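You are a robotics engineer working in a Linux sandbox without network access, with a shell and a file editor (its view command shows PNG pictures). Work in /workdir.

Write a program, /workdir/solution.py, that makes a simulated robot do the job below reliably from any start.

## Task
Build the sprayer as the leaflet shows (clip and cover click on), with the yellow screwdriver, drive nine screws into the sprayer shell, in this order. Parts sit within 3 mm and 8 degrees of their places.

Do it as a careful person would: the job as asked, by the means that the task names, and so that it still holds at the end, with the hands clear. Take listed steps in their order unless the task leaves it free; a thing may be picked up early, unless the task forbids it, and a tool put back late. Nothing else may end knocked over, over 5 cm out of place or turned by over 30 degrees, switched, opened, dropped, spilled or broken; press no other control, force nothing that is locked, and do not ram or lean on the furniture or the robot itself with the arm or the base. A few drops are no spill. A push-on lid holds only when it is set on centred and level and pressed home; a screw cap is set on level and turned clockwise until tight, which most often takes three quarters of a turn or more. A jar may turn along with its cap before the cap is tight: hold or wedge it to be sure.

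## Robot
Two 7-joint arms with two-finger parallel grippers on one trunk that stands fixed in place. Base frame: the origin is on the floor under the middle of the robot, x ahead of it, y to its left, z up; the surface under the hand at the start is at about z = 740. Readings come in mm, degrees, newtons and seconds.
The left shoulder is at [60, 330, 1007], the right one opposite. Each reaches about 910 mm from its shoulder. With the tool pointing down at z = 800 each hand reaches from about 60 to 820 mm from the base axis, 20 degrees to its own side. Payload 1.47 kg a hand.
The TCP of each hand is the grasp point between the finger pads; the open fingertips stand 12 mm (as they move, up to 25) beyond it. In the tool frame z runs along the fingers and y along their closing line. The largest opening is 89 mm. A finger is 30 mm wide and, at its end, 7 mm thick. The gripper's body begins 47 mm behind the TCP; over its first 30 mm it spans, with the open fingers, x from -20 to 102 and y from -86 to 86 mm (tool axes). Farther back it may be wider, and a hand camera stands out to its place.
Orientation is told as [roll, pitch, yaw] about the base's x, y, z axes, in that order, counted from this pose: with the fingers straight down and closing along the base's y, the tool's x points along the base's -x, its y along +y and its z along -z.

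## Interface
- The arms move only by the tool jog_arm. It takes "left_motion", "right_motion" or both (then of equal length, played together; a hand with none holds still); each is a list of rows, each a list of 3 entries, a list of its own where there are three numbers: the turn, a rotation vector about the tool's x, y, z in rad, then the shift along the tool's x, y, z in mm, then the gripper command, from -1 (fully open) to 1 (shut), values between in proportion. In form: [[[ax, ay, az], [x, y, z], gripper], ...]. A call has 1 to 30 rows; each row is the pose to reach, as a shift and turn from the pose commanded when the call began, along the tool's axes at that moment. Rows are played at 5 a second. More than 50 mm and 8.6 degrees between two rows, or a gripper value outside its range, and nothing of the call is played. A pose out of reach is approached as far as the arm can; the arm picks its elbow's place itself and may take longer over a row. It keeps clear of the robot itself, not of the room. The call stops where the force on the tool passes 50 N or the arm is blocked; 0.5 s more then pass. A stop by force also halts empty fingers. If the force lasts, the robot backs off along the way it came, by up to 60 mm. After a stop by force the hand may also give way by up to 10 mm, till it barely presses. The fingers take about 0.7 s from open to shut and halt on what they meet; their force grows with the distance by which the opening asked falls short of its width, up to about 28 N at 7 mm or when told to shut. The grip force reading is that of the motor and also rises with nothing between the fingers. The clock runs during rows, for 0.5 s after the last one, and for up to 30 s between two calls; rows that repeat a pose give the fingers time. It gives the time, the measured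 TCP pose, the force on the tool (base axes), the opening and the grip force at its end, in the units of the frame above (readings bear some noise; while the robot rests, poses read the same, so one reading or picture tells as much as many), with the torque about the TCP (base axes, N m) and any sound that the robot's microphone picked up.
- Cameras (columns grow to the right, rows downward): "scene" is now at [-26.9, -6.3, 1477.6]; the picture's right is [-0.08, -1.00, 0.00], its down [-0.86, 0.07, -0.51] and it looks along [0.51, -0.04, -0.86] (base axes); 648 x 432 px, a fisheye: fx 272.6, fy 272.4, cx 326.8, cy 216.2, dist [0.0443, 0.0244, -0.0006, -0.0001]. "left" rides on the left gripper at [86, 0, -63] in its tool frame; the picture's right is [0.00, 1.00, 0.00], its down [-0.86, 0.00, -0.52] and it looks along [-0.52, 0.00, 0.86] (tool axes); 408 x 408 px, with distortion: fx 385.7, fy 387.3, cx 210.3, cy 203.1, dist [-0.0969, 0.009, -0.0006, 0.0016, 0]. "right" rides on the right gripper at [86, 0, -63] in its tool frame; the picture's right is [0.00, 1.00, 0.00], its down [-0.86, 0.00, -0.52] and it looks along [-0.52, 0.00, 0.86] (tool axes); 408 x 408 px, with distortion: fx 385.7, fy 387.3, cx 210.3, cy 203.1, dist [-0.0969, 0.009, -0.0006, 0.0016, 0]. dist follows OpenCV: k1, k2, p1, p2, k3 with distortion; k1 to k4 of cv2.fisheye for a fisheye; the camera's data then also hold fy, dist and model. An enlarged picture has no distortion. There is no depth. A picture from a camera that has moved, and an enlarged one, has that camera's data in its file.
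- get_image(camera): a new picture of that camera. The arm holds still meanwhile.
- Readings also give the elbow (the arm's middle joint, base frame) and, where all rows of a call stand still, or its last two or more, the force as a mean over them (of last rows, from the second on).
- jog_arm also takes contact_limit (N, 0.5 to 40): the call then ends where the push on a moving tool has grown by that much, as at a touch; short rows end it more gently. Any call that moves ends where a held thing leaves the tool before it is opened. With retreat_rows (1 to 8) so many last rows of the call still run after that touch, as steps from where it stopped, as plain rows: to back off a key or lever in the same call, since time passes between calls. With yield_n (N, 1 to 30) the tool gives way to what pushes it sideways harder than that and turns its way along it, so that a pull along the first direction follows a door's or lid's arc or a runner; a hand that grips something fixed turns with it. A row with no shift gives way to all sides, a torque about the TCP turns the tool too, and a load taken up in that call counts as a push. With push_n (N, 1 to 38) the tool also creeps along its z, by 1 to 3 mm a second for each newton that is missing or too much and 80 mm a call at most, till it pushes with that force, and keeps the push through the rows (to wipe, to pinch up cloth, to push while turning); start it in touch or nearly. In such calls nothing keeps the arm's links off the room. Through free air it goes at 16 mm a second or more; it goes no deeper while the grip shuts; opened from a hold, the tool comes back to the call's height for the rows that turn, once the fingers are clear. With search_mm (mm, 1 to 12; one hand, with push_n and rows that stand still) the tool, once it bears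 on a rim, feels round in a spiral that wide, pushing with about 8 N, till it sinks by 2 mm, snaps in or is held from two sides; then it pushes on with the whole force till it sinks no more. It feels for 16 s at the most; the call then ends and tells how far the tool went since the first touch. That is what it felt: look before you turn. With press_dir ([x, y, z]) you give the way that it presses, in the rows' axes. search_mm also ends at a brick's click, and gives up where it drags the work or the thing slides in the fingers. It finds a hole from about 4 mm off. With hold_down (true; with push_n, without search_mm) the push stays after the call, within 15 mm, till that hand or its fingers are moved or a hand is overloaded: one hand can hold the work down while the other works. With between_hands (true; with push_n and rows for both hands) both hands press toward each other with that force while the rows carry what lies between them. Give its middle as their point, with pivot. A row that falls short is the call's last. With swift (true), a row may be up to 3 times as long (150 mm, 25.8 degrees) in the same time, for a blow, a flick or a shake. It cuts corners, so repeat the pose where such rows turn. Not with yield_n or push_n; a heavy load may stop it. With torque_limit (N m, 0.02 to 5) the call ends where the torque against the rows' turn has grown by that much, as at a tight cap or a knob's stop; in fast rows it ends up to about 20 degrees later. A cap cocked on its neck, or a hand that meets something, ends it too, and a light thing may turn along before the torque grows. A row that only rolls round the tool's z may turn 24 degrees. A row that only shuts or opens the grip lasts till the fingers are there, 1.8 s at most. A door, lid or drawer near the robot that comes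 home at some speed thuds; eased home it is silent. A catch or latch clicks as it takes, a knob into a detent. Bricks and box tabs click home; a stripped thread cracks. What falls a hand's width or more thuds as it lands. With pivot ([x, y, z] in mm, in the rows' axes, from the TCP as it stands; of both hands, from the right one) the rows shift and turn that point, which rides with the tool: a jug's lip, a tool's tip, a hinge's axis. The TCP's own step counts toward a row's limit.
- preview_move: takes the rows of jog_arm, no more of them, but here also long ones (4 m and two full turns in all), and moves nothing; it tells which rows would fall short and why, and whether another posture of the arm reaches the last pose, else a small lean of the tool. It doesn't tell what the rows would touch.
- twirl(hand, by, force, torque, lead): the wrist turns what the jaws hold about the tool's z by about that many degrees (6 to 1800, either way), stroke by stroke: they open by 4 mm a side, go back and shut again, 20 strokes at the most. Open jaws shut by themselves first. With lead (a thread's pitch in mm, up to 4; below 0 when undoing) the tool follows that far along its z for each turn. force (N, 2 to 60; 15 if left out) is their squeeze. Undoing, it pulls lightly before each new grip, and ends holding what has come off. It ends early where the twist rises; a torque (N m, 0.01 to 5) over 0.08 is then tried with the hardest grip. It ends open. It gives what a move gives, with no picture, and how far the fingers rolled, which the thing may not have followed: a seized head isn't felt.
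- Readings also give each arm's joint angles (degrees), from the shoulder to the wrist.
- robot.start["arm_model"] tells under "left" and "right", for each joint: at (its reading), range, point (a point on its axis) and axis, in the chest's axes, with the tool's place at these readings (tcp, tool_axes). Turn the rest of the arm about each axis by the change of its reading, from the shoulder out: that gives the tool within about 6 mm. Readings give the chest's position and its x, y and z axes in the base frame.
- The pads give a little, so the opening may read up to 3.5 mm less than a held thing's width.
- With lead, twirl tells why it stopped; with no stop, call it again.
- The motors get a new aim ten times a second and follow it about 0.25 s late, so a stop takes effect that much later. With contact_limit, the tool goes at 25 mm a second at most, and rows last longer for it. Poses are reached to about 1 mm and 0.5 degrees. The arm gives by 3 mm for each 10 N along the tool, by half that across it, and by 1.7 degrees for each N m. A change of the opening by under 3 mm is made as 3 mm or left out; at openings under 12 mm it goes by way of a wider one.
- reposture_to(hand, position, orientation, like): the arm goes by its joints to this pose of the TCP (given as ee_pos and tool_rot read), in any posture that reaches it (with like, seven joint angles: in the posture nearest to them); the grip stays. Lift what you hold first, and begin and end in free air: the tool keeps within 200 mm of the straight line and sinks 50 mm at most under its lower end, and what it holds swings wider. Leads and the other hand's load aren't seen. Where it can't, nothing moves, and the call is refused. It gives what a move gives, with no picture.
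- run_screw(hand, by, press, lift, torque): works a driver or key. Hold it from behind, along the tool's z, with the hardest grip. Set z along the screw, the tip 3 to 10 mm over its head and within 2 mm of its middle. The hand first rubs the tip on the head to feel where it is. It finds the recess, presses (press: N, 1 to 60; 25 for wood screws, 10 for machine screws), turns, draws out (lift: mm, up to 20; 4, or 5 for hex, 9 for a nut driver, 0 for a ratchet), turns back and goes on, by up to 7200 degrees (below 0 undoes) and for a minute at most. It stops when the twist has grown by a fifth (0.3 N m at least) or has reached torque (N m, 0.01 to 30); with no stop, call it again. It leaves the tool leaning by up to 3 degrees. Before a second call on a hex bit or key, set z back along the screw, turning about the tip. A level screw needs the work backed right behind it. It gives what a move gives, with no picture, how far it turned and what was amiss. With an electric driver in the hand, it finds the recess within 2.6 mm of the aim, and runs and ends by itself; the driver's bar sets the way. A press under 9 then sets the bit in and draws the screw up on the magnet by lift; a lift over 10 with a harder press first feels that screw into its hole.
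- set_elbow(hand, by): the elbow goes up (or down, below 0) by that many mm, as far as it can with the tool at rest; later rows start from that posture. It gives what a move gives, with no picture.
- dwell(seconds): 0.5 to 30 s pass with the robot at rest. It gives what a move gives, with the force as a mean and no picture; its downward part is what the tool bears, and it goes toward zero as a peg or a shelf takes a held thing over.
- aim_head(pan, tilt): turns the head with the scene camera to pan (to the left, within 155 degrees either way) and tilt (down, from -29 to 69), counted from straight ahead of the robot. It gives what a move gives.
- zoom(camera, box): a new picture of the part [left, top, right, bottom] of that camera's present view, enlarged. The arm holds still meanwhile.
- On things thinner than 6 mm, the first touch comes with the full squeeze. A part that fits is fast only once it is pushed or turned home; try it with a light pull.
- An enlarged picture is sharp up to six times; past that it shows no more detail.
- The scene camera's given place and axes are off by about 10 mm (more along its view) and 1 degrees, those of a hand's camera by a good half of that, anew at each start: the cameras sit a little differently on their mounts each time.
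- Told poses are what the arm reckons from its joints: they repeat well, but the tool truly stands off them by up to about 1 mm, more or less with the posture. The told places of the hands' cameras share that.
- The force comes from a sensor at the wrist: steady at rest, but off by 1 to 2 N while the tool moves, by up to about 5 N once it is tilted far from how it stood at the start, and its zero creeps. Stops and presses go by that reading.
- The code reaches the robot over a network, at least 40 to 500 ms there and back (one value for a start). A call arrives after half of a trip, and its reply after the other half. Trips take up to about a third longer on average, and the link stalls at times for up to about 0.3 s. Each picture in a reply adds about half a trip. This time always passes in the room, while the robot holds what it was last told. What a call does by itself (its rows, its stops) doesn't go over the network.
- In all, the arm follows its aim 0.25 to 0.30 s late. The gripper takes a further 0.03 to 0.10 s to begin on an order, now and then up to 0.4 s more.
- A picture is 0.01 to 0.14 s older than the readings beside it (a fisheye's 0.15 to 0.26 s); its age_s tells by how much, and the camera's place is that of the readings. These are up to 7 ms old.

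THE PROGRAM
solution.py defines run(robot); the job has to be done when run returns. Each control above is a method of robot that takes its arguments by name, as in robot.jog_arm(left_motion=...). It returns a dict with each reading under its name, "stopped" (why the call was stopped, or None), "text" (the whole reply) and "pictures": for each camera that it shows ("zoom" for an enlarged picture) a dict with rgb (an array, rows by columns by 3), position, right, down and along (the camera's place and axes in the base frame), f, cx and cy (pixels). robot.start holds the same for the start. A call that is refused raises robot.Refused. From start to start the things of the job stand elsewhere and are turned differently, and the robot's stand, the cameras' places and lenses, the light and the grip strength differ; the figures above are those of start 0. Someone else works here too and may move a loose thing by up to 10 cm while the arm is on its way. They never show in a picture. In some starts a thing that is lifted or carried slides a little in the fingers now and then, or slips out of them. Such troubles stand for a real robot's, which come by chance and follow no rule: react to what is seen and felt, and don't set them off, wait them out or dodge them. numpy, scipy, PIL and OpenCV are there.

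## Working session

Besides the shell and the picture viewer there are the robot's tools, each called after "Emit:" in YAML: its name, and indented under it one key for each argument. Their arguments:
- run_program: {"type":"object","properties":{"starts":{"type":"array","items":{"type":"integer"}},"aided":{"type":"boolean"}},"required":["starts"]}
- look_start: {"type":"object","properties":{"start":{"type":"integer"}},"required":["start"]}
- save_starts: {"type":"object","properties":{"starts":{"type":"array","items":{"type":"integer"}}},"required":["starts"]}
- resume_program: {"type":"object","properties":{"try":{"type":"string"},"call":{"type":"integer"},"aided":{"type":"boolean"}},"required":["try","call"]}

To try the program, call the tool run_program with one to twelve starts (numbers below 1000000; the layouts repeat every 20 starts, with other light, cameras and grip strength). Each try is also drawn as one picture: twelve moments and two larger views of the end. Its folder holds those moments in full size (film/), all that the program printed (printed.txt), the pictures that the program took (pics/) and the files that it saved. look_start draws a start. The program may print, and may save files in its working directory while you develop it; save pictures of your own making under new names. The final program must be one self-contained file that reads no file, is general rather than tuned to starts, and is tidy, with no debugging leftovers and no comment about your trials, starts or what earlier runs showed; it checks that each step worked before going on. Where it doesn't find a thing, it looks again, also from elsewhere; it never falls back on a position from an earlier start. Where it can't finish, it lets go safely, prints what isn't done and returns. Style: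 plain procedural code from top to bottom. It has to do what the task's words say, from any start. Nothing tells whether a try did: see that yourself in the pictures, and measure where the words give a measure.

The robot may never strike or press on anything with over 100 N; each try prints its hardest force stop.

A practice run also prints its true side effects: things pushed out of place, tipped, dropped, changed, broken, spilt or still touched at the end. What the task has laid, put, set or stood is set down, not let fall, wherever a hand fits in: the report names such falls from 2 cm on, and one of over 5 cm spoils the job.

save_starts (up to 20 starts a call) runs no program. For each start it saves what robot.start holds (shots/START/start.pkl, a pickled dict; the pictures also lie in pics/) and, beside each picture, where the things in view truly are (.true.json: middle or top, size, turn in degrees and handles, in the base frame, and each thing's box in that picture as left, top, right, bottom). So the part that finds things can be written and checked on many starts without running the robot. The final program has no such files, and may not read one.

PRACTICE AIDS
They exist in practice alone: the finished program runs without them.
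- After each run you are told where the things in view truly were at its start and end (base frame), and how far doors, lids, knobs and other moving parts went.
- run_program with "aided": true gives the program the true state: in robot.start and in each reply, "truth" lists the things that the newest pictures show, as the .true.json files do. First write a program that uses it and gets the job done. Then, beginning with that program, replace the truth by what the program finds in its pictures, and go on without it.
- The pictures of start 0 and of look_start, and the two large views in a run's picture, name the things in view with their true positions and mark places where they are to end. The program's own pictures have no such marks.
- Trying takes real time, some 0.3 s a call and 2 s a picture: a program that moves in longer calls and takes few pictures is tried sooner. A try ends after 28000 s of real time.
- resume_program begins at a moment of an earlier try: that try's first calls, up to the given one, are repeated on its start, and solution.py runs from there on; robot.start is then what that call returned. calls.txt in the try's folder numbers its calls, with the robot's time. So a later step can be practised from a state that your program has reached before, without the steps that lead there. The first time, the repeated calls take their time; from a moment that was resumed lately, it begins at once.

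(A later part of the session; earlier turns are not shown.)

```bash
cd /workdir && cat src/10_base.py src/12_solids.py
```

```text
"""Builds the sprayer after its leaflet and drives the nine screws.

Poses are 4 x 4 matrices in the base frame, lengths are in mm and angles in degrees.
"""
import cv2
import numpy as np
from scipy.ndimage import maximum_filter1d
from scipy.optimize import least_squares
from scipy.spatial import ConvexHull, cKDTree
from scipy.spatial.transform import Rotation

HANDS = ("left", "right")
SIDE = {"left": 1, "right": -1}
X, Y, Z = np.eye(3)

state = {}


class Trouble(Exception):
    """A step did not work."""


# ---------------------------------------------------------------- poses

def shift(*xyz):
    pose = np.eye(4)
    pose[:3, 3] = np.ravel(xyz)
    return pose


def turn(axis, degrees=None):
    """A turn about an axis, or by a rotation vector in radians where no angle is given."""
    vector = np.asarray(axis, float)
    if degrees is not None:
        vector = vector / np.linalg.norm(vector) * np.radians(degrees)
    pose = np.eye(4)
    pose[:3, :3] = cv2.Rodrigues(vector)[0]
    return pose


def inverse(pose):
    out = np.eye(4)
    out[:3, :3] = pose[:3, :3].T
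    out[:3, 3] = -pose[:3, :3].T @ pose[:3, 3]
    return out


def apply(pose, points):
    return np.asarray(points, float) @ pose[:3, :3].T + pose[:3, 3]


def rotation_vector(pose):
    return Rotation.from_matrix(pose[:3, :3]).as_rotvec()


def nudge(step):
    """The pose of a small step: a rotation vector, then a shift."""
    return shift(step[3:6]) @ turn(step[:3])


def gap(a, b):
    """Distance and angle between two poses."""
    step = inverse(a) @ b
    return np.linalg.norm(step[:3, 3]), np.degrees(np.linalg.norm(rotation_vector(step)))


def blend(a, b, share):
    """The pose that lies a share of the way from a to b."""
    first = rotation_vector(a)
    return shift((1 - share) * a[:3, 3] + share * b[:3, 3]) @ turn(first) @ turn(share * rotation_vector(turn(-first) @ b))


def heading(vector):
    return np.degrees(np.arctan2(vector[1], vector[0]))


def swing(a, b):
    """The shortest turn that takes direction a to direction b."""
    axis = np.cross(a, b)
    sine = np.linalg.norm(axis)
    return turn(axis / max(sine, 1e-9) * np.arctan2(sine, np.dot(a, b)))


def raised(pose, by):
    return shift(0, 0, by) @ pose


def pointing_down(yaw, tilt=0.0):
    """A tool orientation; a positive tilt turns the hand's camera towards the vertical."""
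    return turn(Z, yaw) @ turn(Y, 180 + tilt)


# ---------------------------------------------------------------- arm kinematics

def forward(hand, joints):
    """Tool places, tool axes and Jacobians for rows of joint angles."""
    model = state["arm_model"][hand]
    axes = np.tile(np.eye(3), (len(joints), 1, 1))
    offset = np.zeros((len(joints), 3))
    lines, points = [], []
    for j in range(7):
        axis = np.array(model["axis"][j]) / np.linalg.norm(model["axis"][j])
        point = np.array(model["point"][j])
        lines.append(axes @ axis)
        points.append(axes @ point + offset)
        cross = np.cross(np.eye(3), axis)
        angle = np.radians(joints[:, j] - model["at"][j])[:, None, None]
        axes = axes @ (np.eye(3) + np.sin(angle) * cross + (1 - np.cos(angle)) * (cross @ cross))
        offset = points[-1] - axes @ point
    tcp = axes @ np.array(model["tcp"]) + offset
    lines, points = np.stack(lines, 2), np.stack(points, 2)
    jacobian = np.concatenate([np.cross(lines, tcp[:, :, None] - points, axis=1), 200 * lines], 1)
    return tcp + state["chest"], axes @ np.array(model["tool_axes"]).T, jacobian


def converge(hand, poses, joints, rounds):
    """Moves rows of joint angles towards the poses. The last joint is left to turn without end."""
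    low, high = np.array(state["arm_model"][hand]["range"]).T + [[6], [-6]]
    low[3], low[6], high[6] = 38, -np.inf, np.inf
    for _ in range(rounds):
        tcp, axes, jacobian = forward(hand, joints)
        twist = Rotation.from_matrix(poses[:, :3, :3] @ axes.transpose(0, 2, 1)).as_rotvec()
        error = np.hstack([poses[:, :3, 3] - tcp, 200 * twist])
        damped = jacobian @ jacobian.transpose(0, 2, 1) + 50 * np.eye(6)
        step = np.degrees(jacobian.transpose(0, 2, 1) @ np.linalg.solve(damped, error[:, :, None]))[:, :, 0]
        step /= np.maximum(1, np.abs(step).max(1, keepdims=True) / 25)
        joints = np.clip(joints + step, low, high)
    return joints, np.linalg.norm(error, axis=1)


def postures(hand, poses):
    """Elbow-up joint angles for each pose, and how easy it is (below 0: out of reach)."""
    poses = np.array(poses).reshape(-1, 4, 4)
    wrist = poses[:, :3, 3] - 250 * poses[:, :3, 2] - state["arm_model"][hand]["point"][0]
    joints = np.tile([0.0, 25, 0, 95, 0, 60, 0], (len(poses), 1))
    joints[:, 0] = state["arm_model"][hand]["axis"][0][2] * heading(wrist.T)
    _, axes, jacobian = forward(hand, joints)
    across = np.cross(axes[:, :, 1], poses[:, :3, 1])
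    joints[:, 6] = np.degrees(np.arctan2((across * jacobian[:, 3:, 6]).sum(1) / 200,
                                         (axes[:, :, 1] * poses[:, :3, 1]).sum(1)))
    joints, error = converge(hand, poses, joints, 14)
    joints[:, 6] = (joints[:, 6] + 180) % 360 - 180
    ease = np.min([(joints[:, 3] - 40) / 25, (165 - joints[:, 3]) / 20, (168 - np.abs(joints[:, 6])) / 20,
                   (joints[:, 5] - 15) / 20, (165 - joints[:, 5]) / 20, (110 - np.abs(joints[:, 4])) / 40,
                   np.ones(len(poses))], axis=0)
    return joints, np.where(error < 1, ease, -9)


# ---------------------------------------------------------------- moving the hands

def call(control, **arguments):
    reply = getattr(state["robot"], control)(**arguments)
    COUNT[0] += 1
    if "t" in reply:
        state["reply"] = reply
        state["heard"] += str(reply.get("heard", ""))
        if reply["stopped"] and "as much as was asked" not in reply["stopped"] or "heard" in reply: say("      >", str(reply["stopped"])[:150], "HEARD", reply.get("heard"))
        extra = {k for k in reply if not k.startswith("stopped") and "mean force" not in k and "joints allow" not in k and k != "heard"} - KEYS
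        if extra and KEYS: say("   NEW KEYS", [(k, reply[k]) for k in extra])
        KEYS.update(extra)
    return reply


def reading(hand, name):
    return np.array(state["reply"][f"{hand}_{name}"], float)


def tool(hand):
    """The measured pose of a hand."""
    roll, pitch, yaw = reading(hand, "tool_rot")
    return shift(reading(hand, "ee_pos") + state[hand]["offset"]) @ turn(Z, yaw) @ turn(Y, pitch) @ turn(X, roll) @ turn(Y, 180)


def rows_of(hand, poses):
    steps = [inverse(state[hand]["aim"]) @ pose for pose in poses]
    return {f"{hand}_motion": [[rotation_vector(step).tolist(), step[:3, 3].tolist(), state[hand]["grip"]] for step in steps]}


def play(hand, poses, **options):
    """Plays the poses as rows and keeps track of the commanded pose. Returns why it stopped, or None."""
    arm = state[hand]
    for first in range(0, len(poses), 20):
        way = [arm["aim"], *poses[first:first + 20]]
        stop = call("jog_arm", **rows_of(hand, way[1:]), **options)["stopped"]
        distance, angle = gap(way[-1], tool(hand))
        if "push_n" in options:
            arm["aim"] = tool(hand)
        elif stop:
            arm["aim"] = blend(nearest_on_way(way, tool(hand)), tool(hand), 0)
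        elif options or max(gap(way[0], way[-1])) < 0.01:
            arm["aim"] = blend(way[-1], tool(hand), 0)
        elif distance > 6 or angle > 3:
            say("short", distance, angle, first, len(poses))
            arm["aim"], stop = tool(hand), "fell short"
        else:
            arm["aim"] = blend(way[-1], tool(hand), np.interp(distance, [1, 2.5], [0.25, 0.9]))
        if stop:
            return stop
    return None


def nearest_on_way(way, pose):
    fine = [p for a, b in zip(way, way[1:]) for p in between(a, b, 0.25, 0.25)]
    return min(fine, key=lambda p: np.linalg.norm(p[:3, 3] - pose[:3, 3]) + np.abs(p - pose)[:3, :3].sum() * 20)


def between(a, b, step=45.0, angle=8.0, extra_twist=0.0):
    """Poses on the straight way from a to b, ending with b."""
    lean = swing(a[:3, 2], b[:3, 2])
    twist = heading((inverse(lean @ a) @ b)[:3, 0]) + extra_twist
    lean, way = rotation_vector(lean), b[:3, 3] - a[:3, 3]
    degrees = np.hypot(np.degrees(np.linalg.norm(lean)), twist)
    count = int(np.ceil(max(np.linalg.norm(way) / step, degrees / angle, 1)))
    poses = []
    for part in np.arange(1, count + 1) / count:
        pose = turn(lean * part) @ a @ turn(Z, twist * part)
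        pose[:3, 3] = a[:3, 3] + way * part
        poses.append(pose)
    return poses


def through(poses, step=45.0):
    return [pose for a, b in zip(poses, poses[1:]) for pose in between(a, b, step)]


def move(hand, goal, step=45.0, **options):
    return play(hand, between(state[hand]["aim"], goal, step), **options)


def home_in(hand, goal):
    """A short move that is repeated while the arm stands well off its goal."""
    for _ in range(3):
        if move(hand, goal):
            raise Trouble(f"the {hand} hand was stopped on its way")
        say("    home", goal[:3, 3] - tool(hand)[:3, 3], gap(goal, tool(hand))[1])
        if gap(goal, tool(hand))[0] < 1.3:
            return


def set_opening(hand, width):
    """Opens or shuts the fingers and returns the opening that they reach."""
    grip = float(np.clip(1 - width / 44.4, -1, 1))
    if grip != state[hand]["grip"]:
        state[hand]["grip"] = grip
        play(hand, [state[hand]["aim"]])
    return float(reading(hand, "gripper_width"))


def follow(hand, poses):
    """The joint angles that the arm would end with after the poses, or None where it would get stuck."""
    joints = reading(hand, "joint angles")[None]
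    for pose in poses:
        joints, error = converge(hand, pose[None], joints, 3)
        if error[0] > 8 or abs(joints[0, 6]) > 178:
            return None
    return joints[0]


def way_to(hand, goal):
    """Rows that take the hand to the goal, no higher than what stands between requires; None where the arm could not follow."""
    start, wanted = state[hand]["aim"], postures(hand, goal)[0][0]
    for extra in (0, 360, -360):
        line = [start] + between(start, goal, 8 if state[hand]["load"] else 11, 1.95, extra)
        lifts = maximum_filter1d(np.maximum(0, 10 - room_for(hand, line)), 15)
        knots = [raised(line[k], lifts[k]) for k in [*range(0, len(line) - 1, 4), -1]]
        way = through([start] * int(lifts[0] > 0) + knots + [goal] * int(lifts[-1] > 0))
        end = follow(hand, way)
        if end is not None and abs(end[6] - wanted[6]) < 120:
            return way
    return None


def clear_way_to(hand, goal):
    """Such rows, if the robot's own preview finds that they keep clear of the other arm too."""
    way = way_to(hand, goal)
    if way is not None and "fall short" not in call("preview_move", **rows_of(hand, way[::-(len(way) // 30 + 1)][::-1]))["text"]:
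        return way
    return None


def reposture(hand, pose):
    """Takes the arm by its joints to a pose in free air, with the elbow up. Returns whether it went."""
    say("reposture", hand, reading(hand, "joint angles"), postures(hand, pose)[0][0], pose[:3, 3])
    angles = Rotation.from_matrix((pose @ turn(Y, 180))[:3, :3]).as_euler("xyz", degrees=True)
    try:
        call("reposture_to", hand=hand, position=(pose[:3, 3] - state[hand]["offset"]).tolist(), orientation=angles.tolist(),
             like=postures(hand, pose)[0][0].tolist())
    except state["robot"].Refused:
        say("  refused")
        return False
    say("   ->", reading(hand, "joint angles"), gap(pose, tool(hand)))
    state[hand]["aim"] = pose if max(gap(pose, tool(hand))) < 3 else tool(hand)
    return True


def rise(hand, room):
    """Goes straight up until the hand has so much room below it."""
    for by in range(0, 200, 20):
        if room_for(hand, [raised(state[hand]["aim"], by)])[0] > room:
            break
    if by:
        move(hand, raised(state[hand]["aim"], by))


def travel(hand, goal):
    """Takes the hand to the goal, directly or else by way of a fresh posture."""
    if max(gap(state[hand]["aim"], goal)) < 1.5:
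        return
    twisted = abs(reading(hand, "joint angles")[2]) > 45 and not state[hand]["load"]
    for detour in ("none", "on the spot", (450, 260, 940), (500, 330, 960), (330, 380, 1020))[twisted:]:
        if detour == "on the spot":
            rise(hand, 70)
            reposture(hand, state[hand]["aim"])
        elif detour != "none":
            say("via", detour, bool(state[hand]["load"]))
            back, turned = (shift(np.multiply(detour, [1, SIDE[hand], 1]) - pose[:3, 3]) @ pose for pose in (state[hand]["aim"], goal))
            rise(hand, 70)
            move(hand, back)
            reposture(hand, turned)
        way = way_to(hand, goal)
        stop = "fell short" if way is None else play(hand, way)
        if stop is None:
            return
        if stop != "fell short":
            raise Trouble(f"the {hand} hand was stopped on its way: {stop}")
    raise Trouble(f"the {hand} arm cannot get there")


def parking(hand):
    return shift(300, 500 * SIDE[hand], 1050) @ pointing_down(90 * SIDE[hand])


def park(hand):
    travel(hand, parking(hand))


def other(hand):
    return HANDS[hand == "left"]


# ---------------------------------------------------------------- cameras

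def told_pose(picture):
    left, _, right = np.linalg.svd(np.array([picture["right"], picture["down"], picture["along"]]).T)
    pose = shift(picture["position"])
    pose[:3, :3] = left @ right
    return pose


def camera_pose(camera):
    if camera == "scene":
        return state["scene"]["told"] @ state["scene"]["error"]
    return tool(camera) @ state[camera]["mount"] @ state[camera]["error"]


def pixel_in_frame(camera, point):
    """Where a point lies in a camera's plain picture, and the pixels per mm there."""
    lens = state[camera]["lens"]
    local = apply(inverse(camera_pose(camera)), point)
    radius = np.hypot(*local[:2]) / max(local[2], 1e-6)
    if lens["model"] == "fisheye":
        angle = np.arctan(radius)
        bent = angle * (1 + lens["dist"][0] * angle ** 2 + lens["dist"][1] * angle ** 4)
    else:
        bent = radius * (1 + lens["dist"][0] * min(radius, 1) ** 2)
    pixel = [lens["cx"], lens["cy"]] + lens["f"] * bent * local[:2] / max(np.hypot(*local[:2]), 1e-6)
    return pixel, lens["f"] / np.linalg.norm(local)


def look(camera, point, field):
    """An enlarged picture about a point, some field mm wide."""
    pixel, scale = pixel_in_frame(camera, point)
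    size = np.array(state[camera]["lens"]["rgb"].shape[1::-1])
    half = min(scale * field, size[1]) / 2
    middle = np.clip(pixel, half, size - half)
    picture = call("zoom", camera=camera, box=[*(middle - half).tolist(), *(middle + half).tolist()])["pictures"]["zoom"]
    told = shift(state[camera]["offset"]) @ told_pose(picture)
    rgb = np.clip(np.asarray(picture["rgb"]) * state[camera]["gains"], 0, 255).astype(np.uint8)
    return {"camera": camera, "rgb": rgb, "told": told, "pose": told @ state[camera]["error"],
            "f": picture["f"], "middle": np.array([picture["cx"], picture["cy"]]),
            "hands": {h: (tool(h), float(reading(h, "gripper_width"))) for h in HANDS}}


def project(view, points):
    local = apply(inverse(view["pose"]), points)
    return view["middle"] + view["f"] * local[..., :2] / local[..., 2:]


def in_sight(view, points):
    pixels = project(view, points)
    return (apply(inverse(view["pose"]), points)[..., 2] > 50) & ((pixels > 0) & (pixels < view["rgb"].shape[1::-1])).all(-1)


def on_level(view, pixels, height):
    """The points at a given height that are seen at the pixels."""
    flat = (np.asarray(pixels, float) - view["middle"]) / view["f"]
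    rays = np.concatenate([flat, np.ones_like(flat[..., :1])], -1) @ view["pose"][:3, :3].T
    eye = view["pose"][:3, 3]
    return eye + rays * (height - eye[2]) / rays[..., 2:]


def scale_at(view, point):
    return view["f"] / apply(inverse(view["pose"]), point)[2]


def viewpoint(hand, point, distance, yaw, tilt):
    """The tool pose that puts the point in the middle of the hand's picture."""
    return shift(point) @ pointing_down(yaw, tilt) @ shift(
        -apply(state[hand]["mount"], [0, 0, distance]))


def begin(robot):
    start = robot.start
    state.clear()
    state.update(robot=robot, reply=start, arm_model=start["arm_model"], chest=np.array(start["chest position"]),
                 things={}, done=[], grasps={}, lost={}, heard="", cradled=set(CRADLES),
                 tall=np.full((450, 800), TABLE, np.float32))
    for camera in ("scene",) + HANDS:
        state[camera] = {"lens": start["pictures"][camera], "error": np.eye(4), "offset": np.zeros(3), "gains": np.ones(3)}
    for hand in HANDS:
        state[hand].update(mount=inverse(tool(hand)) @ told_pose(start["pictures"][hand]), aim=tool(hand), grip=-1.0, load=None)
        park(hand)
    call("aim_head", pan=0, tilt=55)
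    state["scene"]["told"] = told_pose(call("get_image", camera="scene")["pictures"]["scene"])


# ---------------------------------------------------------------- convex solids

def solid(colour, corners):
    """A convex piece: its corners, its planes, and points along its edges with the two faces that meet there."""
    corners = np.array(corners, float)
    hull = ConvexHull(corners)
    rim = []
    for face, (ends, neighbours) in enumerate(zip(hull.simplices, hull.neighbors)):
        for k, neighbour in enumerate(neighbours):
            first, second = hull.equations[[face, neighbour], :3]
            if face < neighbour and first @ second < 0.9999:
                a, b = corners[np.delete(ends, k)]
                length = np.linalg.norm(b - a)
                count = int(round(length / 1.5))
                rim += [[a + (b - a) * (j + 0.5) / count, (b - a) / length, first, second] for j in range(count)]
    return {"colour": colour, "corners": corners[hull.vertices], "rim": np.array(rim).reshape(-1, 4, 3),
            "planes": np.unique(hull.equations.round(4), axis=0)}


def block(colour, xs, ys, zs, bevel=0.0):
    signs = np.array([[a, b, c] for a in (-1, 1) for b in (-1, 1) for c in (-1, 1)])
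    low, high = np.sort([xs, ys, zs]).T
    return solid(colour, np.vstack([(low + high) / 2 + signs * ((high - low) / 2 - bevel * (1 - axis)) for axis in np.eye(3)]))


def lathe(colour, profile, pose=np.eye(4)):
    """A round piece about the x axis, from pairs of place and radius."""
    angles = np.linspace(0, 2 * np.pi, 32 if max(r for _, r in profile) > 5 else 12, endpoint=False)
    return solid(colour, apply(pose, [[x, r * np.cos(a), r * np.sin(a)] for x, r in profile for a in angles]))


def arch(colour, xs, middle, half_width, floor, height):
    """A vault along x with full shoulders."""
    angles = np.linspace(0.01, np.pi - 0.01, 21)
    across, up = np.sign(np.cos(angles)) * np.abs(np.cos(angles)) ** 0.6, np.sin(angles) ** 0.6
    return solid(colour, [[x, middle + half_width * a, floor + height * b] for x in xs for a, b in [(1, 0), (-1, 0), *zip(across, up)]])


def ribs(rows, pose, floor, colour="light"):
    """Blocks on a floor, from rows of x from, x to, y from, y to, top."""
    return [solid(colour, apply(pose, [[x, y, z] for x in row[:2] for y in row[2:4] for z in (floor, row[4])])) for row in rows]


def posts(x, inner, outer, top):
    """Rows for the four posts of a cradle."""
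    return [(a * x - 1.5, a * x + 1.5, b * inner, b * outer, top) for a in (-1, 1) for b in (-1, 1)]


def corners_of(pieces):
    return np.vstack([piece["corners"] for piece in pieces])


def cast(bodies, eye, rays):
    """Where rays from the eye first meet one of the (pieces, pose) bodies: multiple of the ray, colour, normal.

    Only the first body keeps its colours.
    """
    depth, colour, normal = np.full(len(rays), np.inf), np.full(len(rays), "", "U8"), np.zeros((len(rays), 3))
    for index, (pieces, pose) in enumerate(bodies):
        origin, local = apply(inverse(pose), eye), rays @ pose[:3, :3]
        for piece in pieces:
            planes = piece["planes"]
            facing = local @ planes[:, :3].T + 1e-12
            reach = -(planes[:, :3] @ origin + planes[:, 3]) / facing
            entry = np.where(facing < 0, reach, -np.inf)
            near = entry.max(1)
            hit = (near < np.where(facing > 0, reach, np.inf).min(1)) & (near < depth) & (near > 0)
            depth[hit], colour[hit] = near[hit], "other" if index else piece["colour"]
            normal[hit] = planes[entry[hit].argmax(1), :3] @ pose[:3, :3].T
    return depth, colour, normal
```

```bash
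cd /workdir && cat src/15_models.py src/20_holes.py src/30_calibrate.py
```

```text
# ---------------------------------------------------------------- the sprayer
# Each part's axes are those of the shell once it is in: x towards the tip, y away from the grip, z up.

TABLE = 740.0
SHELL_MIDDLE = 31.65
NOSE = 91.0
BOSSES = np.array([[-100, 81.5, 17.4], [-100, 38.5, 17.4], [-12, 79.5, 20.4], [98, 80.5, 17.6], [98, 39.5, 17.6],
                   [-83, 20, 16.2], [-9, 20, 16.2], [-83, -81, 16.2], [-13, -81, 16.2]])
BOSS_GROUPS = [[0, 1, 5], [2, 6], [3, 4], [7, 8]]

ACROSS = turn(Z, 90)
SHAPES = {
    "motor": [lathe("black", [(-15.5, 11.4), (-14.9, 12), (-8.9, 12)]), lathe("light", [(-8.9, 12), (14.1, 12), (15, 11.1)]),
              lathe("brass", [(16, 2.8), (17, 2.8)]), lathe("brass", [(17, 1), (20.2, 1)])],
    "head": [block("black", (-14, 7), (-13, 13), (-13, 13), 1.5), block("light", (7, 14), (-13, 13), (-13, 13), 1.4),
             solid("light", [[x, y, z] for x, y in ((-3.4, 6.4), (-3.4, -6.4), (4, 0)) for z in (12, 13.1)]),
             block("light", (-10.2, -3.4), (-2.2, 2.2), (12, 13.1))],
    "clip": [block("orange", (-6, 6), (-16, 16), (6, 8.5), 0.6)]
            + [solid("orange", [[x, side * y, z] for x in (-6, 6) for y, z in ((12.6, 6), (15.8, 6), (15.8, -8.4), (13.6, -8.4), (12.6, -7))])
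               for side in (-1, 1)],
    "filter": [lathe("yellow", [(-15, 9.3), (-14.3, 9.9), (14.3, 9.9), (15, 9.3)]), lathe("light", [(-18, 2), (18, 2)])],
    "green": [block("green", (-17, 17), (-0.8, 0.8), (-15, 15)), block("light", (4, 10), (-5, -0.8), (-11, -4), 0.3),
              block("black", (-8, 2), (-2.5, -0.8), (-9, -1))]
             + [block("brass", (x - 1.5, x + 1.5), (-0.9, -0.7), (8, 13)) for x in np.linspace(-12.5, 12.5, 6)],
    "jet": [lathe("brass", [(-11, 6.2), (-10.2, 7), (10.2, 7), (11, 6.2)]), lathe("brass", [(11, 3.1), (30.3, 3.1), (33, 1.8)])],
    "lamp": [block("blue", (-0.8, 0.8), (-16, 16), (1.5, 13))]
            + [block("blue", (-0.8, 0.8), (4.4 * side, 16 * side), (-13, 1.5)) for side in (-1, 1)]
            + [block("light", (0.8, 1.8), (y * side - 2, y * side + 2), (z - 2, z + 2))
               for y, z in ((4, 8), (9.5, 2), (8.5, -6)) for side in (-1, 1)],
    "black": [block("black", (-8, 8), (-2.25, 2.25), (-14, 13.7), 0.6), block("light", (-2.8, 2.8), (-2.5, 2.5), (-2.2, 14))],
    "red": [block("red", (-8, 8), (-2.25, 2.25), (-14, 13.7), 0.6), block("light", (-2.8, 2.8), (-2.5, 2.5), (-2.2, 14))],
    "cell": [lathe("purple", [(-32.3, 8), (-31.3, 9), (22.7, 9)], ACROSS), lathe("light", [(22.7, 9), (31.3, 9), (32.3, 8)], ACROSS)],
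    "switch": [block("teal", (-10, 10), (-3.2, 3.2), (-10.5, 8.8), 0.4), block("light", (-3, 3), (-1.6, 1.6), (8.8, 10.6), 0.3)],
    "driver": [lathe("yellow", [(-91, 14), (-88, 17), (-77, 17)]), lathe("black", [(-77, 17), (-9, 17)]),
               lathe("yellow", [(-9, 17), (41, 17), (55, 8)]), lathe("light", [(55, 5.5), (60, 4.5), (65, 2)]),
               lathe("light", [(65, 1.9), (91, 1.9)])],
    "holder": [lathe("black", [(-35, 34), (-29, 34)], turn(Y, -90)), lathe("black", [(-29, 22), (35, 22)], turn(Y, -90))],
    "cover": [arch("light", (-111, -94), 60, 30, -13.5, 24), arch("light", (-94, 2), 60, 32.5, -13.5, 27),
              arch("light", (2, 111), 60, 30, -13.5, 24), block("light", (-92, -56), (-80, 32), (-13.5, 6.5)),
              block("light", (-17, -2), (-80, 32), (-13.5, 6.5)), block("light", (-56, -17), (12, 32), (-13.5, 6.5)),
              solid("light", [[-47 + side * x, y, z] for side in (-1, 1) for z in (-13.5, 6.5)
                              for x, y in ((45, -72), (45, -80), (43.5, -86), (39, -90.5), (33, -92))])],
}
WELLS = np.column_stack([BOSSES[:, :2], [7.5, 7.5, 10.5, 7.5, 7.5, 6.5, 6.5, 6.5, 6.5]])

WELL_ORDER = [6, 8, 7, 5, 1, 0, 2, 3, 4]
PRESS_POINTS = {"clip": [(0, 0, 8.5)] * 3, "cover": [(-20, 60, 13.5), (-40, 24, 6.5), (20, 60, 10.5)]}

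# Where each part sits in the shell, in the order of the leaflet, and where it waits on the parts board.
SEATS = {"motor": (-76.5, 60, 7), "head": (-41.1, 60, 7), "clip": (-76.5, 60, 12.5), "filter": (38.9, 60, 7),
         "green": (-2.2, 60, 5.7), "jet": (72.9, 60, 7), "lamp": (90.4, 60, 9.5), "black": (-75.2, -65.8, 5.4),
         "red": (-75.2, 5.9, 5.4), "cell": (-75.2, -30, 8.8), "switch": (-37.2, 21.4, 8.8), "cover": (0, 0, 19.5)}
CRADLES = {"motor": (-68, 78, 14), "filter": (-68, 11, 12), "green": (68, 78, 17), "jet": (-8, 11, 9), "lamp": (72, 11, 15),
           "red": (-22, -37, 16), "black": (-22, -87, 16), "cell": (-78, -63.5, 11)}

SHAPES["board"] = [block("light", (-110, 110), (-112.5, 112.5), (-6, 0))] + [
    piece for pose, rows in (
        (shift(-68, 78, 0), posts(12.8, 12.2, 14.5, 12)), (shift(0, 78, 0), posts(11.2, 13.2, 15.6, 11)),
        (shift(68, 78, 0), posts(14.2, 1, 3, 11)), (shift(-68, 11, 0), posts(12.3, 10.2, 12.7, 11)),
        (shift(-8, 11, 0), posts(8.3, 7.2, 9.7, 8.5)), (shift(72, 11, 0) @ ACROSS, posts(13.3, 1, 3, 11)),
        (shift(-22, -37, 0), posts(5, 2.6, 4.5, 11)), (shift(-22, -87, 0), posts(5, 2.6, 4.5, 11)),
        (shift(-78, -63.5, 0) @ ACROSS, posts(29.8, 9.2, 11.8, 10.5)), (shift(28, -60, 0), posts(7, 3.3, 5.3, 11)))
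    for piece in ribs(rows, pose, 0)]
SHAPES["shell"] = ribs([
    (-111, 111, 34, 86, -4), (-111, 111, 84, 92.5, 6), (-111, 111, 27, 36, 6), (-111, -106, 29, 91, 6), (106, 111, 29, 91, 6),
    (111, 118, 36, 84, 16), (45, 75, 17, 34, 20), (-93, -2, -91, 30, -4), (-93, -89.5, -91, 30, 6), (-5.5, -2, -91, 30, 6),
    (-93, -2, -91, -87.5, 6), (-60.5, -56.5, -72, 14, 6), (-18, -14, -72, 14, 6), (-58, -16, 12, 16.5, 6), (-58, -16, -74, -70, 6),
    (-43.5, -37, 84, 87, 11), (46.5, 53, 84, 87, 11), (21.5, 28, 33, 36, 11), (-90, -87, -76.5, -70, 11),
    (-49, -42, -88, -85, 11), (-8.5, -5, -32, -25, 11),
    (-94.3, -92, 54, 66, 4), (-61, -55, 54, 66, 4), (-27, -15, 54, 66, 5), (10.5, 24, 54, 66, 5), (54, 62, 54, 66, 4),
    (84, 86.2, 54, 66, 3), (-85, -68, 73, 77, 5), (-85, -68, 43, 47, 5), (87.5, 93.4, 71.9, 78.2, 9), (87.5, 93.4, 41.8, 48.1, 9),
    (-85.5, -65, 1.5, 10.2, 5), (-85.5, -65, -70.2, -61.5, 5), (-49.5, -25, 16, 27, 6)], np.eye(4), -20) + [
    piece for pose, rows in (
        (shift(-76.5, 60, 0), posts(12.8, 12.2, 14.8, 6) + posts(7, 12.9, 17, 9)), (shift(-41.1, 60, 0), posts(11.2, 13.2, 15.8, 3)),
        (shift(38.9, 60, 0), posts(12.3, 10.2, 12.8, 6)), (shift(72.9, 60, 0), posts(8.3, 7.2, 9.8, 7)),
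        (shift(-75.2, -30, 0) @ ACROSS, posts(29.8, 9.2, 12, 9)))
    for piece in ribs(rows, pose, -20)] + [
    lathe("light", [(-20, 2.7), (z + 0.5, 2.7)], shift(x, y, 0) @ turn(Y, -90)) for x, y, z in BOSSES]
SHAPES["nest"] = ribs([(-127, 127, -106, 112, -25.5)], np.eye(4), -31) + ribs([
    (-121, -111, 45, 77, 2), (118, 128, 45, 77, 2), (-70, -37, 93, 103, 2), (57, 90, 91, 101, 2), (77, 105, 19, 30, 2),
    (-103, -93, -64, -37, 2), (-2, 8, -64, -37, 2), (-60, -30, -102, -91, 2)], np.eye(4), -26, "black")

# Along which of its axes the fingers may close on a thing, and how wide it is there.
GRIPS = {"motor": [(X, 30.5), (Y, 24)], "head": [(Y, 26), (X, 28), (Z, 26)], "clip": [(X, 12), (Y, 31.6)],
         "filter": [(X, 30), (Y, 19.8)], "green": [(Y, 1.6), (X, 34), (Z, 30)], "jet": [(Y, 14)],
         "lamp": [(X, 1.6), (Y, 32), (Z, 26)], "black": [(Y, 4.5), (X, 16), (Z, 28)], "red": [(Y, 4.5), (X, 16), (Z, 28)],
         "cell": [(X, 18)], "switch": [(Y, 6.4), (X, 20)], "driver": [(Y, 34)], "cover": [(X, 15)]}
# A circuit board that has fallen flat is pinched by its edges, with the fingertips on the bench; there it counts as this thick.
SLABS = {"green": [block("green", (-17, 17), (-3, 3), (-15, 15))], "lamp": [block("blue", (-3, 3), (-16, 16), (-13, 13))]}
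# The big things are taken by a piece near their centre of weight: the grip's front bar, and the driver's waist.
HANDLES = {"cover": ([block("light", (-7.5, 7.5), (-16, 16), (-10, 10))], (-9.5, -20, -3.5)),
           "driver": ([], (-20, 0, 0))}
FIXTURES = ("shell", "nest", "holder", "driver", "cover")
ROLL_AXES = {"motor": X, "filter": X, "jet": X, "cell": Y, "driver": X}
REVERSIBLE = ("clip", "switch", "filter", "black", "red")

# The ways in which a thing can lie: as in the shell, on an end, on a side, or upside down.
UPRIGHT, OVER = np.eye(4), turn(X, 180)
ON_REAR, ON_FRONT, ON_LEFT, ON_RIGHT = turn(Y, -90), turn(Y, 90), turn(X, -90), turn(X, 90)
LIES = {
    "motor": [UPRIGHT, ON_REAR, ON_FRONT], "filter": [UPRIGHT, ON_REAR], "jet": [UPRIGHT, ON_REAR], "cell": [UPRIGHT],
    "head": [UPRIGHT, ON_LEFT, ON_RIGHT, OVER, ON_REAR, ON_FRONT], "clip": [UPRIGHT, ON_REAR, OVER, ON_LEFT],
    "green": [UPRIGHT, ON_LEFT, turn(X, 102), turn(Y, -10) @ ON_RIGHT], "lamp": [UPRIGHT, ON_REAR, ON_FRONT],
    "black": [UPRIGHT, ON_LEFT, ON_REAR, OVER], "red": [UPRIGHT, ON_LEFT, ON_REAR, OVER],
    "switch": [UPRIGHT, ON_LEFT, ON_REAR], "driver": [UPRIGHT], "cover": [UPRIGHT], "holder": [UPRIGHT],
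}


def grey(view):
    return cv2.cvtColor(view["rgb"], cv2.COLOR_RGB2GRAY).astype(np.float32)


def find_holes(view, height, radius, rim, least=0.8):
    """Pixels of dark round holes in a light rim that lie level at about the given height."""
    centre = on_level(view, np.array(view["rgb"].shape[1::-1]) / 2, height)
    to_pixels = (project(view, centre + np.eye(3)[:2]) - project(view, centre)).T
    reach = int(rim * scale_at(view, centre)) + 2
    rows, columns = np.mgrid[-reach:reach + 1, -reach:reach + 1]
    out = np.linalg.norm(np.stack([columns, rows], -1) @ np.linalg.inv(to_pixels).T, axis=-1)
    pattern = np.clip((out - radius) * scale_at(view, centre) + 0.5, 0, 1).astype(np.float32)
    image = grey(view)
    match = cv2.matchTemplate(image, pattern, cv2.TM_CCOEFF_NORMED, mask=(out < rim).astype(np.float32))
    match[~(np.abs(match) < 1.01)] = 0
    pixels = []
    while match.max() > least:
        row, column = np.unravel_index(match.argmax(), match.shape)
        cv2.circle(match, (int(column), int(row)), reach, 0, -1)
        patch = image[row:row + 2 * reach + 1, column:column + 2 * reach + 1]
        light, dark = np.median(patch[(out > (radius + rim) / 2) & (out < rim)]), patch[out < 0.7 * radius].mean()
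        if dark < 0.75 * light:
            weight = np.clip((0.8 * light + 0.2 * dark - patch) / (0.4 * (light - dark)), 0, 1) * (out < 0.85 * rim)
            pixels.append(reach + np.array([column, row]) + [np.average(a, weights=weight) for a in (columns, rows)])
    return np.array(pixels).reshape(-1, 2)


def match_pattern(points, pattern, tolerance):
    """Lays most of a flat pattern on the points. Returns how many it meets, its level pose and where its points fall."""
    seen, wanted = points[:, 0] + 1j * points[:, 1], pattern[:, 0] + 1j * pattern[:, 1]
    tree, best = cKDTree(points[:, :2]), (0, 1, 0)
    for a, b in zip(*np.triu_indices(len(wanted), 1)):
        factor = (seen[None] - seen[:, None]) / (wanted[b] - wanted[a])
        first, second = np.nonzero(np.abs(np.abs(factor) - 1) < 0.09)
        if abs(wanted[b] - wanted[a]) < 80 or not len(first):
            continue
        factor = factor[first, second]
        laid = seen[first, None] + factor[:, None] * (wanted - wanted[a])
        score = np.clip(1 - (tree.query(np.stack([laid.real, laid.imag], -1))[0] / tolerance) ** 4, 0, 1).sum(1)
        k = score.argmax()
        if score[k] > best[0]:
            best = (score[k], factor[k], seen[first[k]] - factor[k] * wanted[a])
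    score, factor, origin = best
    laid = origin + factor * wanted
    return score, shift(origin.real, origin.imag, 0) @ turn(Z, np.degrees(np.angle(factor))), np.column_stack([laid.real, laid.imag])


def holes_in(views, height, radius, rim, least):
    """The holes of several views, as (view, pixel) pairs and as points at the given height."""
    found = [(view, pixel) for view in views for pixel in find_holes(view, height, radius, rim, least)]
    return found, np.array([on_level(view, pixel, height) for view, pixel in found]).reshape(-1, 3)


def sight_bosses(views, pose, least=0.8):
    """Matches the holes in views of one camera place to the bosses of a shell near the pose."""
    height = apply(pose, BOSSES)[:, 2].mean()
    found, points = holes_in(views, height, 1.0, 2.2, least)
    near = np.linalg.norm(points - pose[:3, 3], axis=1) < 180
    flat = on_level(views[0], project(views[0], apply(pose, BOSSES)), height)
    score, turned, laid = match_pattern(points[near], flat - pose[:3, 3], 4.0)
    if score < 4.5 or gap(turned, np.eye(4))[1] > 8:
        return []
    distance, index = cKDTree(laid).query(points[:, :2])
    return [(view, pixel, boss) for (view, pixel), off, boss in zip(found, distance, index) if off < 5]


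def adjust(camera, sightings, pose, freedom, doubt=1.0):
    """Fits the shell's pose, within its freedom, and the error of a camera's mount, as far as it is in doubt, to sightings."""
    spread = np.hstack([freedom, doubt * np.array([0.012] * 3 + [7, 7, 12]), ([0.0012] * 3 + [0.4] * 3) * len(sightings)])
    rays = [np.array([(pixel - view["middle"]) / view["f"] for view, pixel, _ in group]) for group in sightings]

    def misses(values):
        steps = [nudge(step) for step in (values * spread).reshape(-1, 6)]
        out = [values]
        for group, ray, jitter in zip(sightings, rays, steps[2:]):
            eye = group[0][0]["pose"] @ steps[1] @ jitter
            local = apply(inverse(eye) @ pose @ steps[0], BOSSES[[boss for *_, boss in group]])
            miss = (local[:, :2] - ray * local[:, 2:]).ravel() / (0.25 if camera == "scene" else 0.06)
            out.append(miss / (1 + (miss / 4) ** 2) ** 0.25)
        return np.concatenate(out)

    steps = (least_squares(misses, np.zeros(len(spread)), method="lm").x * spread).reshape(-1, 6)
    state[camera]["error"] = state[camera]["error"] @ nudge(steps[1])
    return pose @ nudge(steps[0])


def spread_viewpoints(hand, point, distance, count):
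    """Reachable viewpoints of a point that differ from each other as much as possible."""
    poses = np.array([viewpoint(hand, point, distance, yaw, tilt) for yaw in range(0, 360, 15) for tilt in (-12, 10, 31)])
    joints, ease = postures(hand, poses)
    good = (ease > 0.3) & ((poses @ state[hand]["mount"])[:, 0, 3] < point[0] + 110)
    poses, roll = poses[good], joints[good, 6]
    chosen = [np.abs(roll).argmax()]
    while len(chosen) < min(count, len(poses)):
        apart = np.linalg.norm((poses[:, None] - poses[chosen])[..., :3, :3] * [1, 1, 2], axis=(2, 3))
        chosen.append(apart.min(1).argmax())
    return poses[sorted(chosen, key=lambda k: roll[k])]


def look_at_bosses(hand, pose):
    return [look(hand, apply(pose, BOSSES[group].mean(0)), 125) for group in BOSS_GROUPS]


def survey():
    """Enlarged pictures of the whole bench from the head."""
    for hand in HANDS:
        park(hand)
    return [look("scene", np.array([x, y, TABLE]), 380) for x in (440, 750) for y in (-560, -280, 0, 280, 560)]


def find_shell(views):
    height = TABLE + SHELL_MIDDLE + BOSSES[:, 2].mean()
    score, pose, _ = match_pattern(holes_in(views, height, 1.0, 2.2, 0.65)[1], BOSSES, 2.5)
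    if score < 5.5:
        raise Trouble("the shell was not found")
    return raised(pose, TABLE + SHELL_MIDDLE)


def balance(camera, views):
    """Sets a camera's gains so that the grey shell in the views comes out neutral."""
    pixels = np.vstack([view["rgb"].reshape(-1, 3) for view in views]).astype(float)
    high = pixels.max(1)
    pixels = pixels[(high > 100) & (high < 237) & (pixels.min(1) > 0.75 * high)]
    state[camera]["gains"] = state[camera]["gains"] / np.median(pixels / pixels.mean(1, keepdims=True), axis=0)


def calibrate():
    """Finds the shell and, by its bosses, how the cameras sit on their mounts and by how much the arms differ."""
    pose = find_shell(survey())
    views = [look("scene", pose[:3, 3], 290)]
    from_head = sight_bosses(views, pose, 0.65)
    balance("scene", views)
    found = []
    for hand in HANDS:
        sightings = []
        for place in spread_viewpoints(hand, pose[:3, 3], 330, 6):
            travel(hand, place)
            sightings += filter(None, [sight_bosses(look_at_bosses(hand, pose), pose)])
        park(hand)
        if len(sightings) < 3:
            raise Trouble(f"the {hand} camera did not make out the shell")
        balance(hand, [group[0][0] for group in sightings])
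        pose = adjust(hand, sightings, pose, [0.1, 0.1, 1, 99, 99, 99])
        found.append(pose)
    pose = blend(*found, 0.5)
    if pose[2, 2] > np.cos(np.radians(1)):
        pose = shift(pose[0, 3], pose[1, 3], TABLE + SHELL_MIDDLE) @ turn(Z, heading(pose[:3, 0]))
    for hand, own in zip(HANDS, found):
        state[hand]["offset"] = pose[:3, 3] - own[:3, 3]
        state[hand]["aim"] = shift(state[hand]["offset"]) @ state[hand]["aim"]
    if from_head:
        adjust("scene", [from_head], pose, [0.001] * 3 + [0.5] * 3)
    state["things"].update(shell=pose, nest=pose)
```

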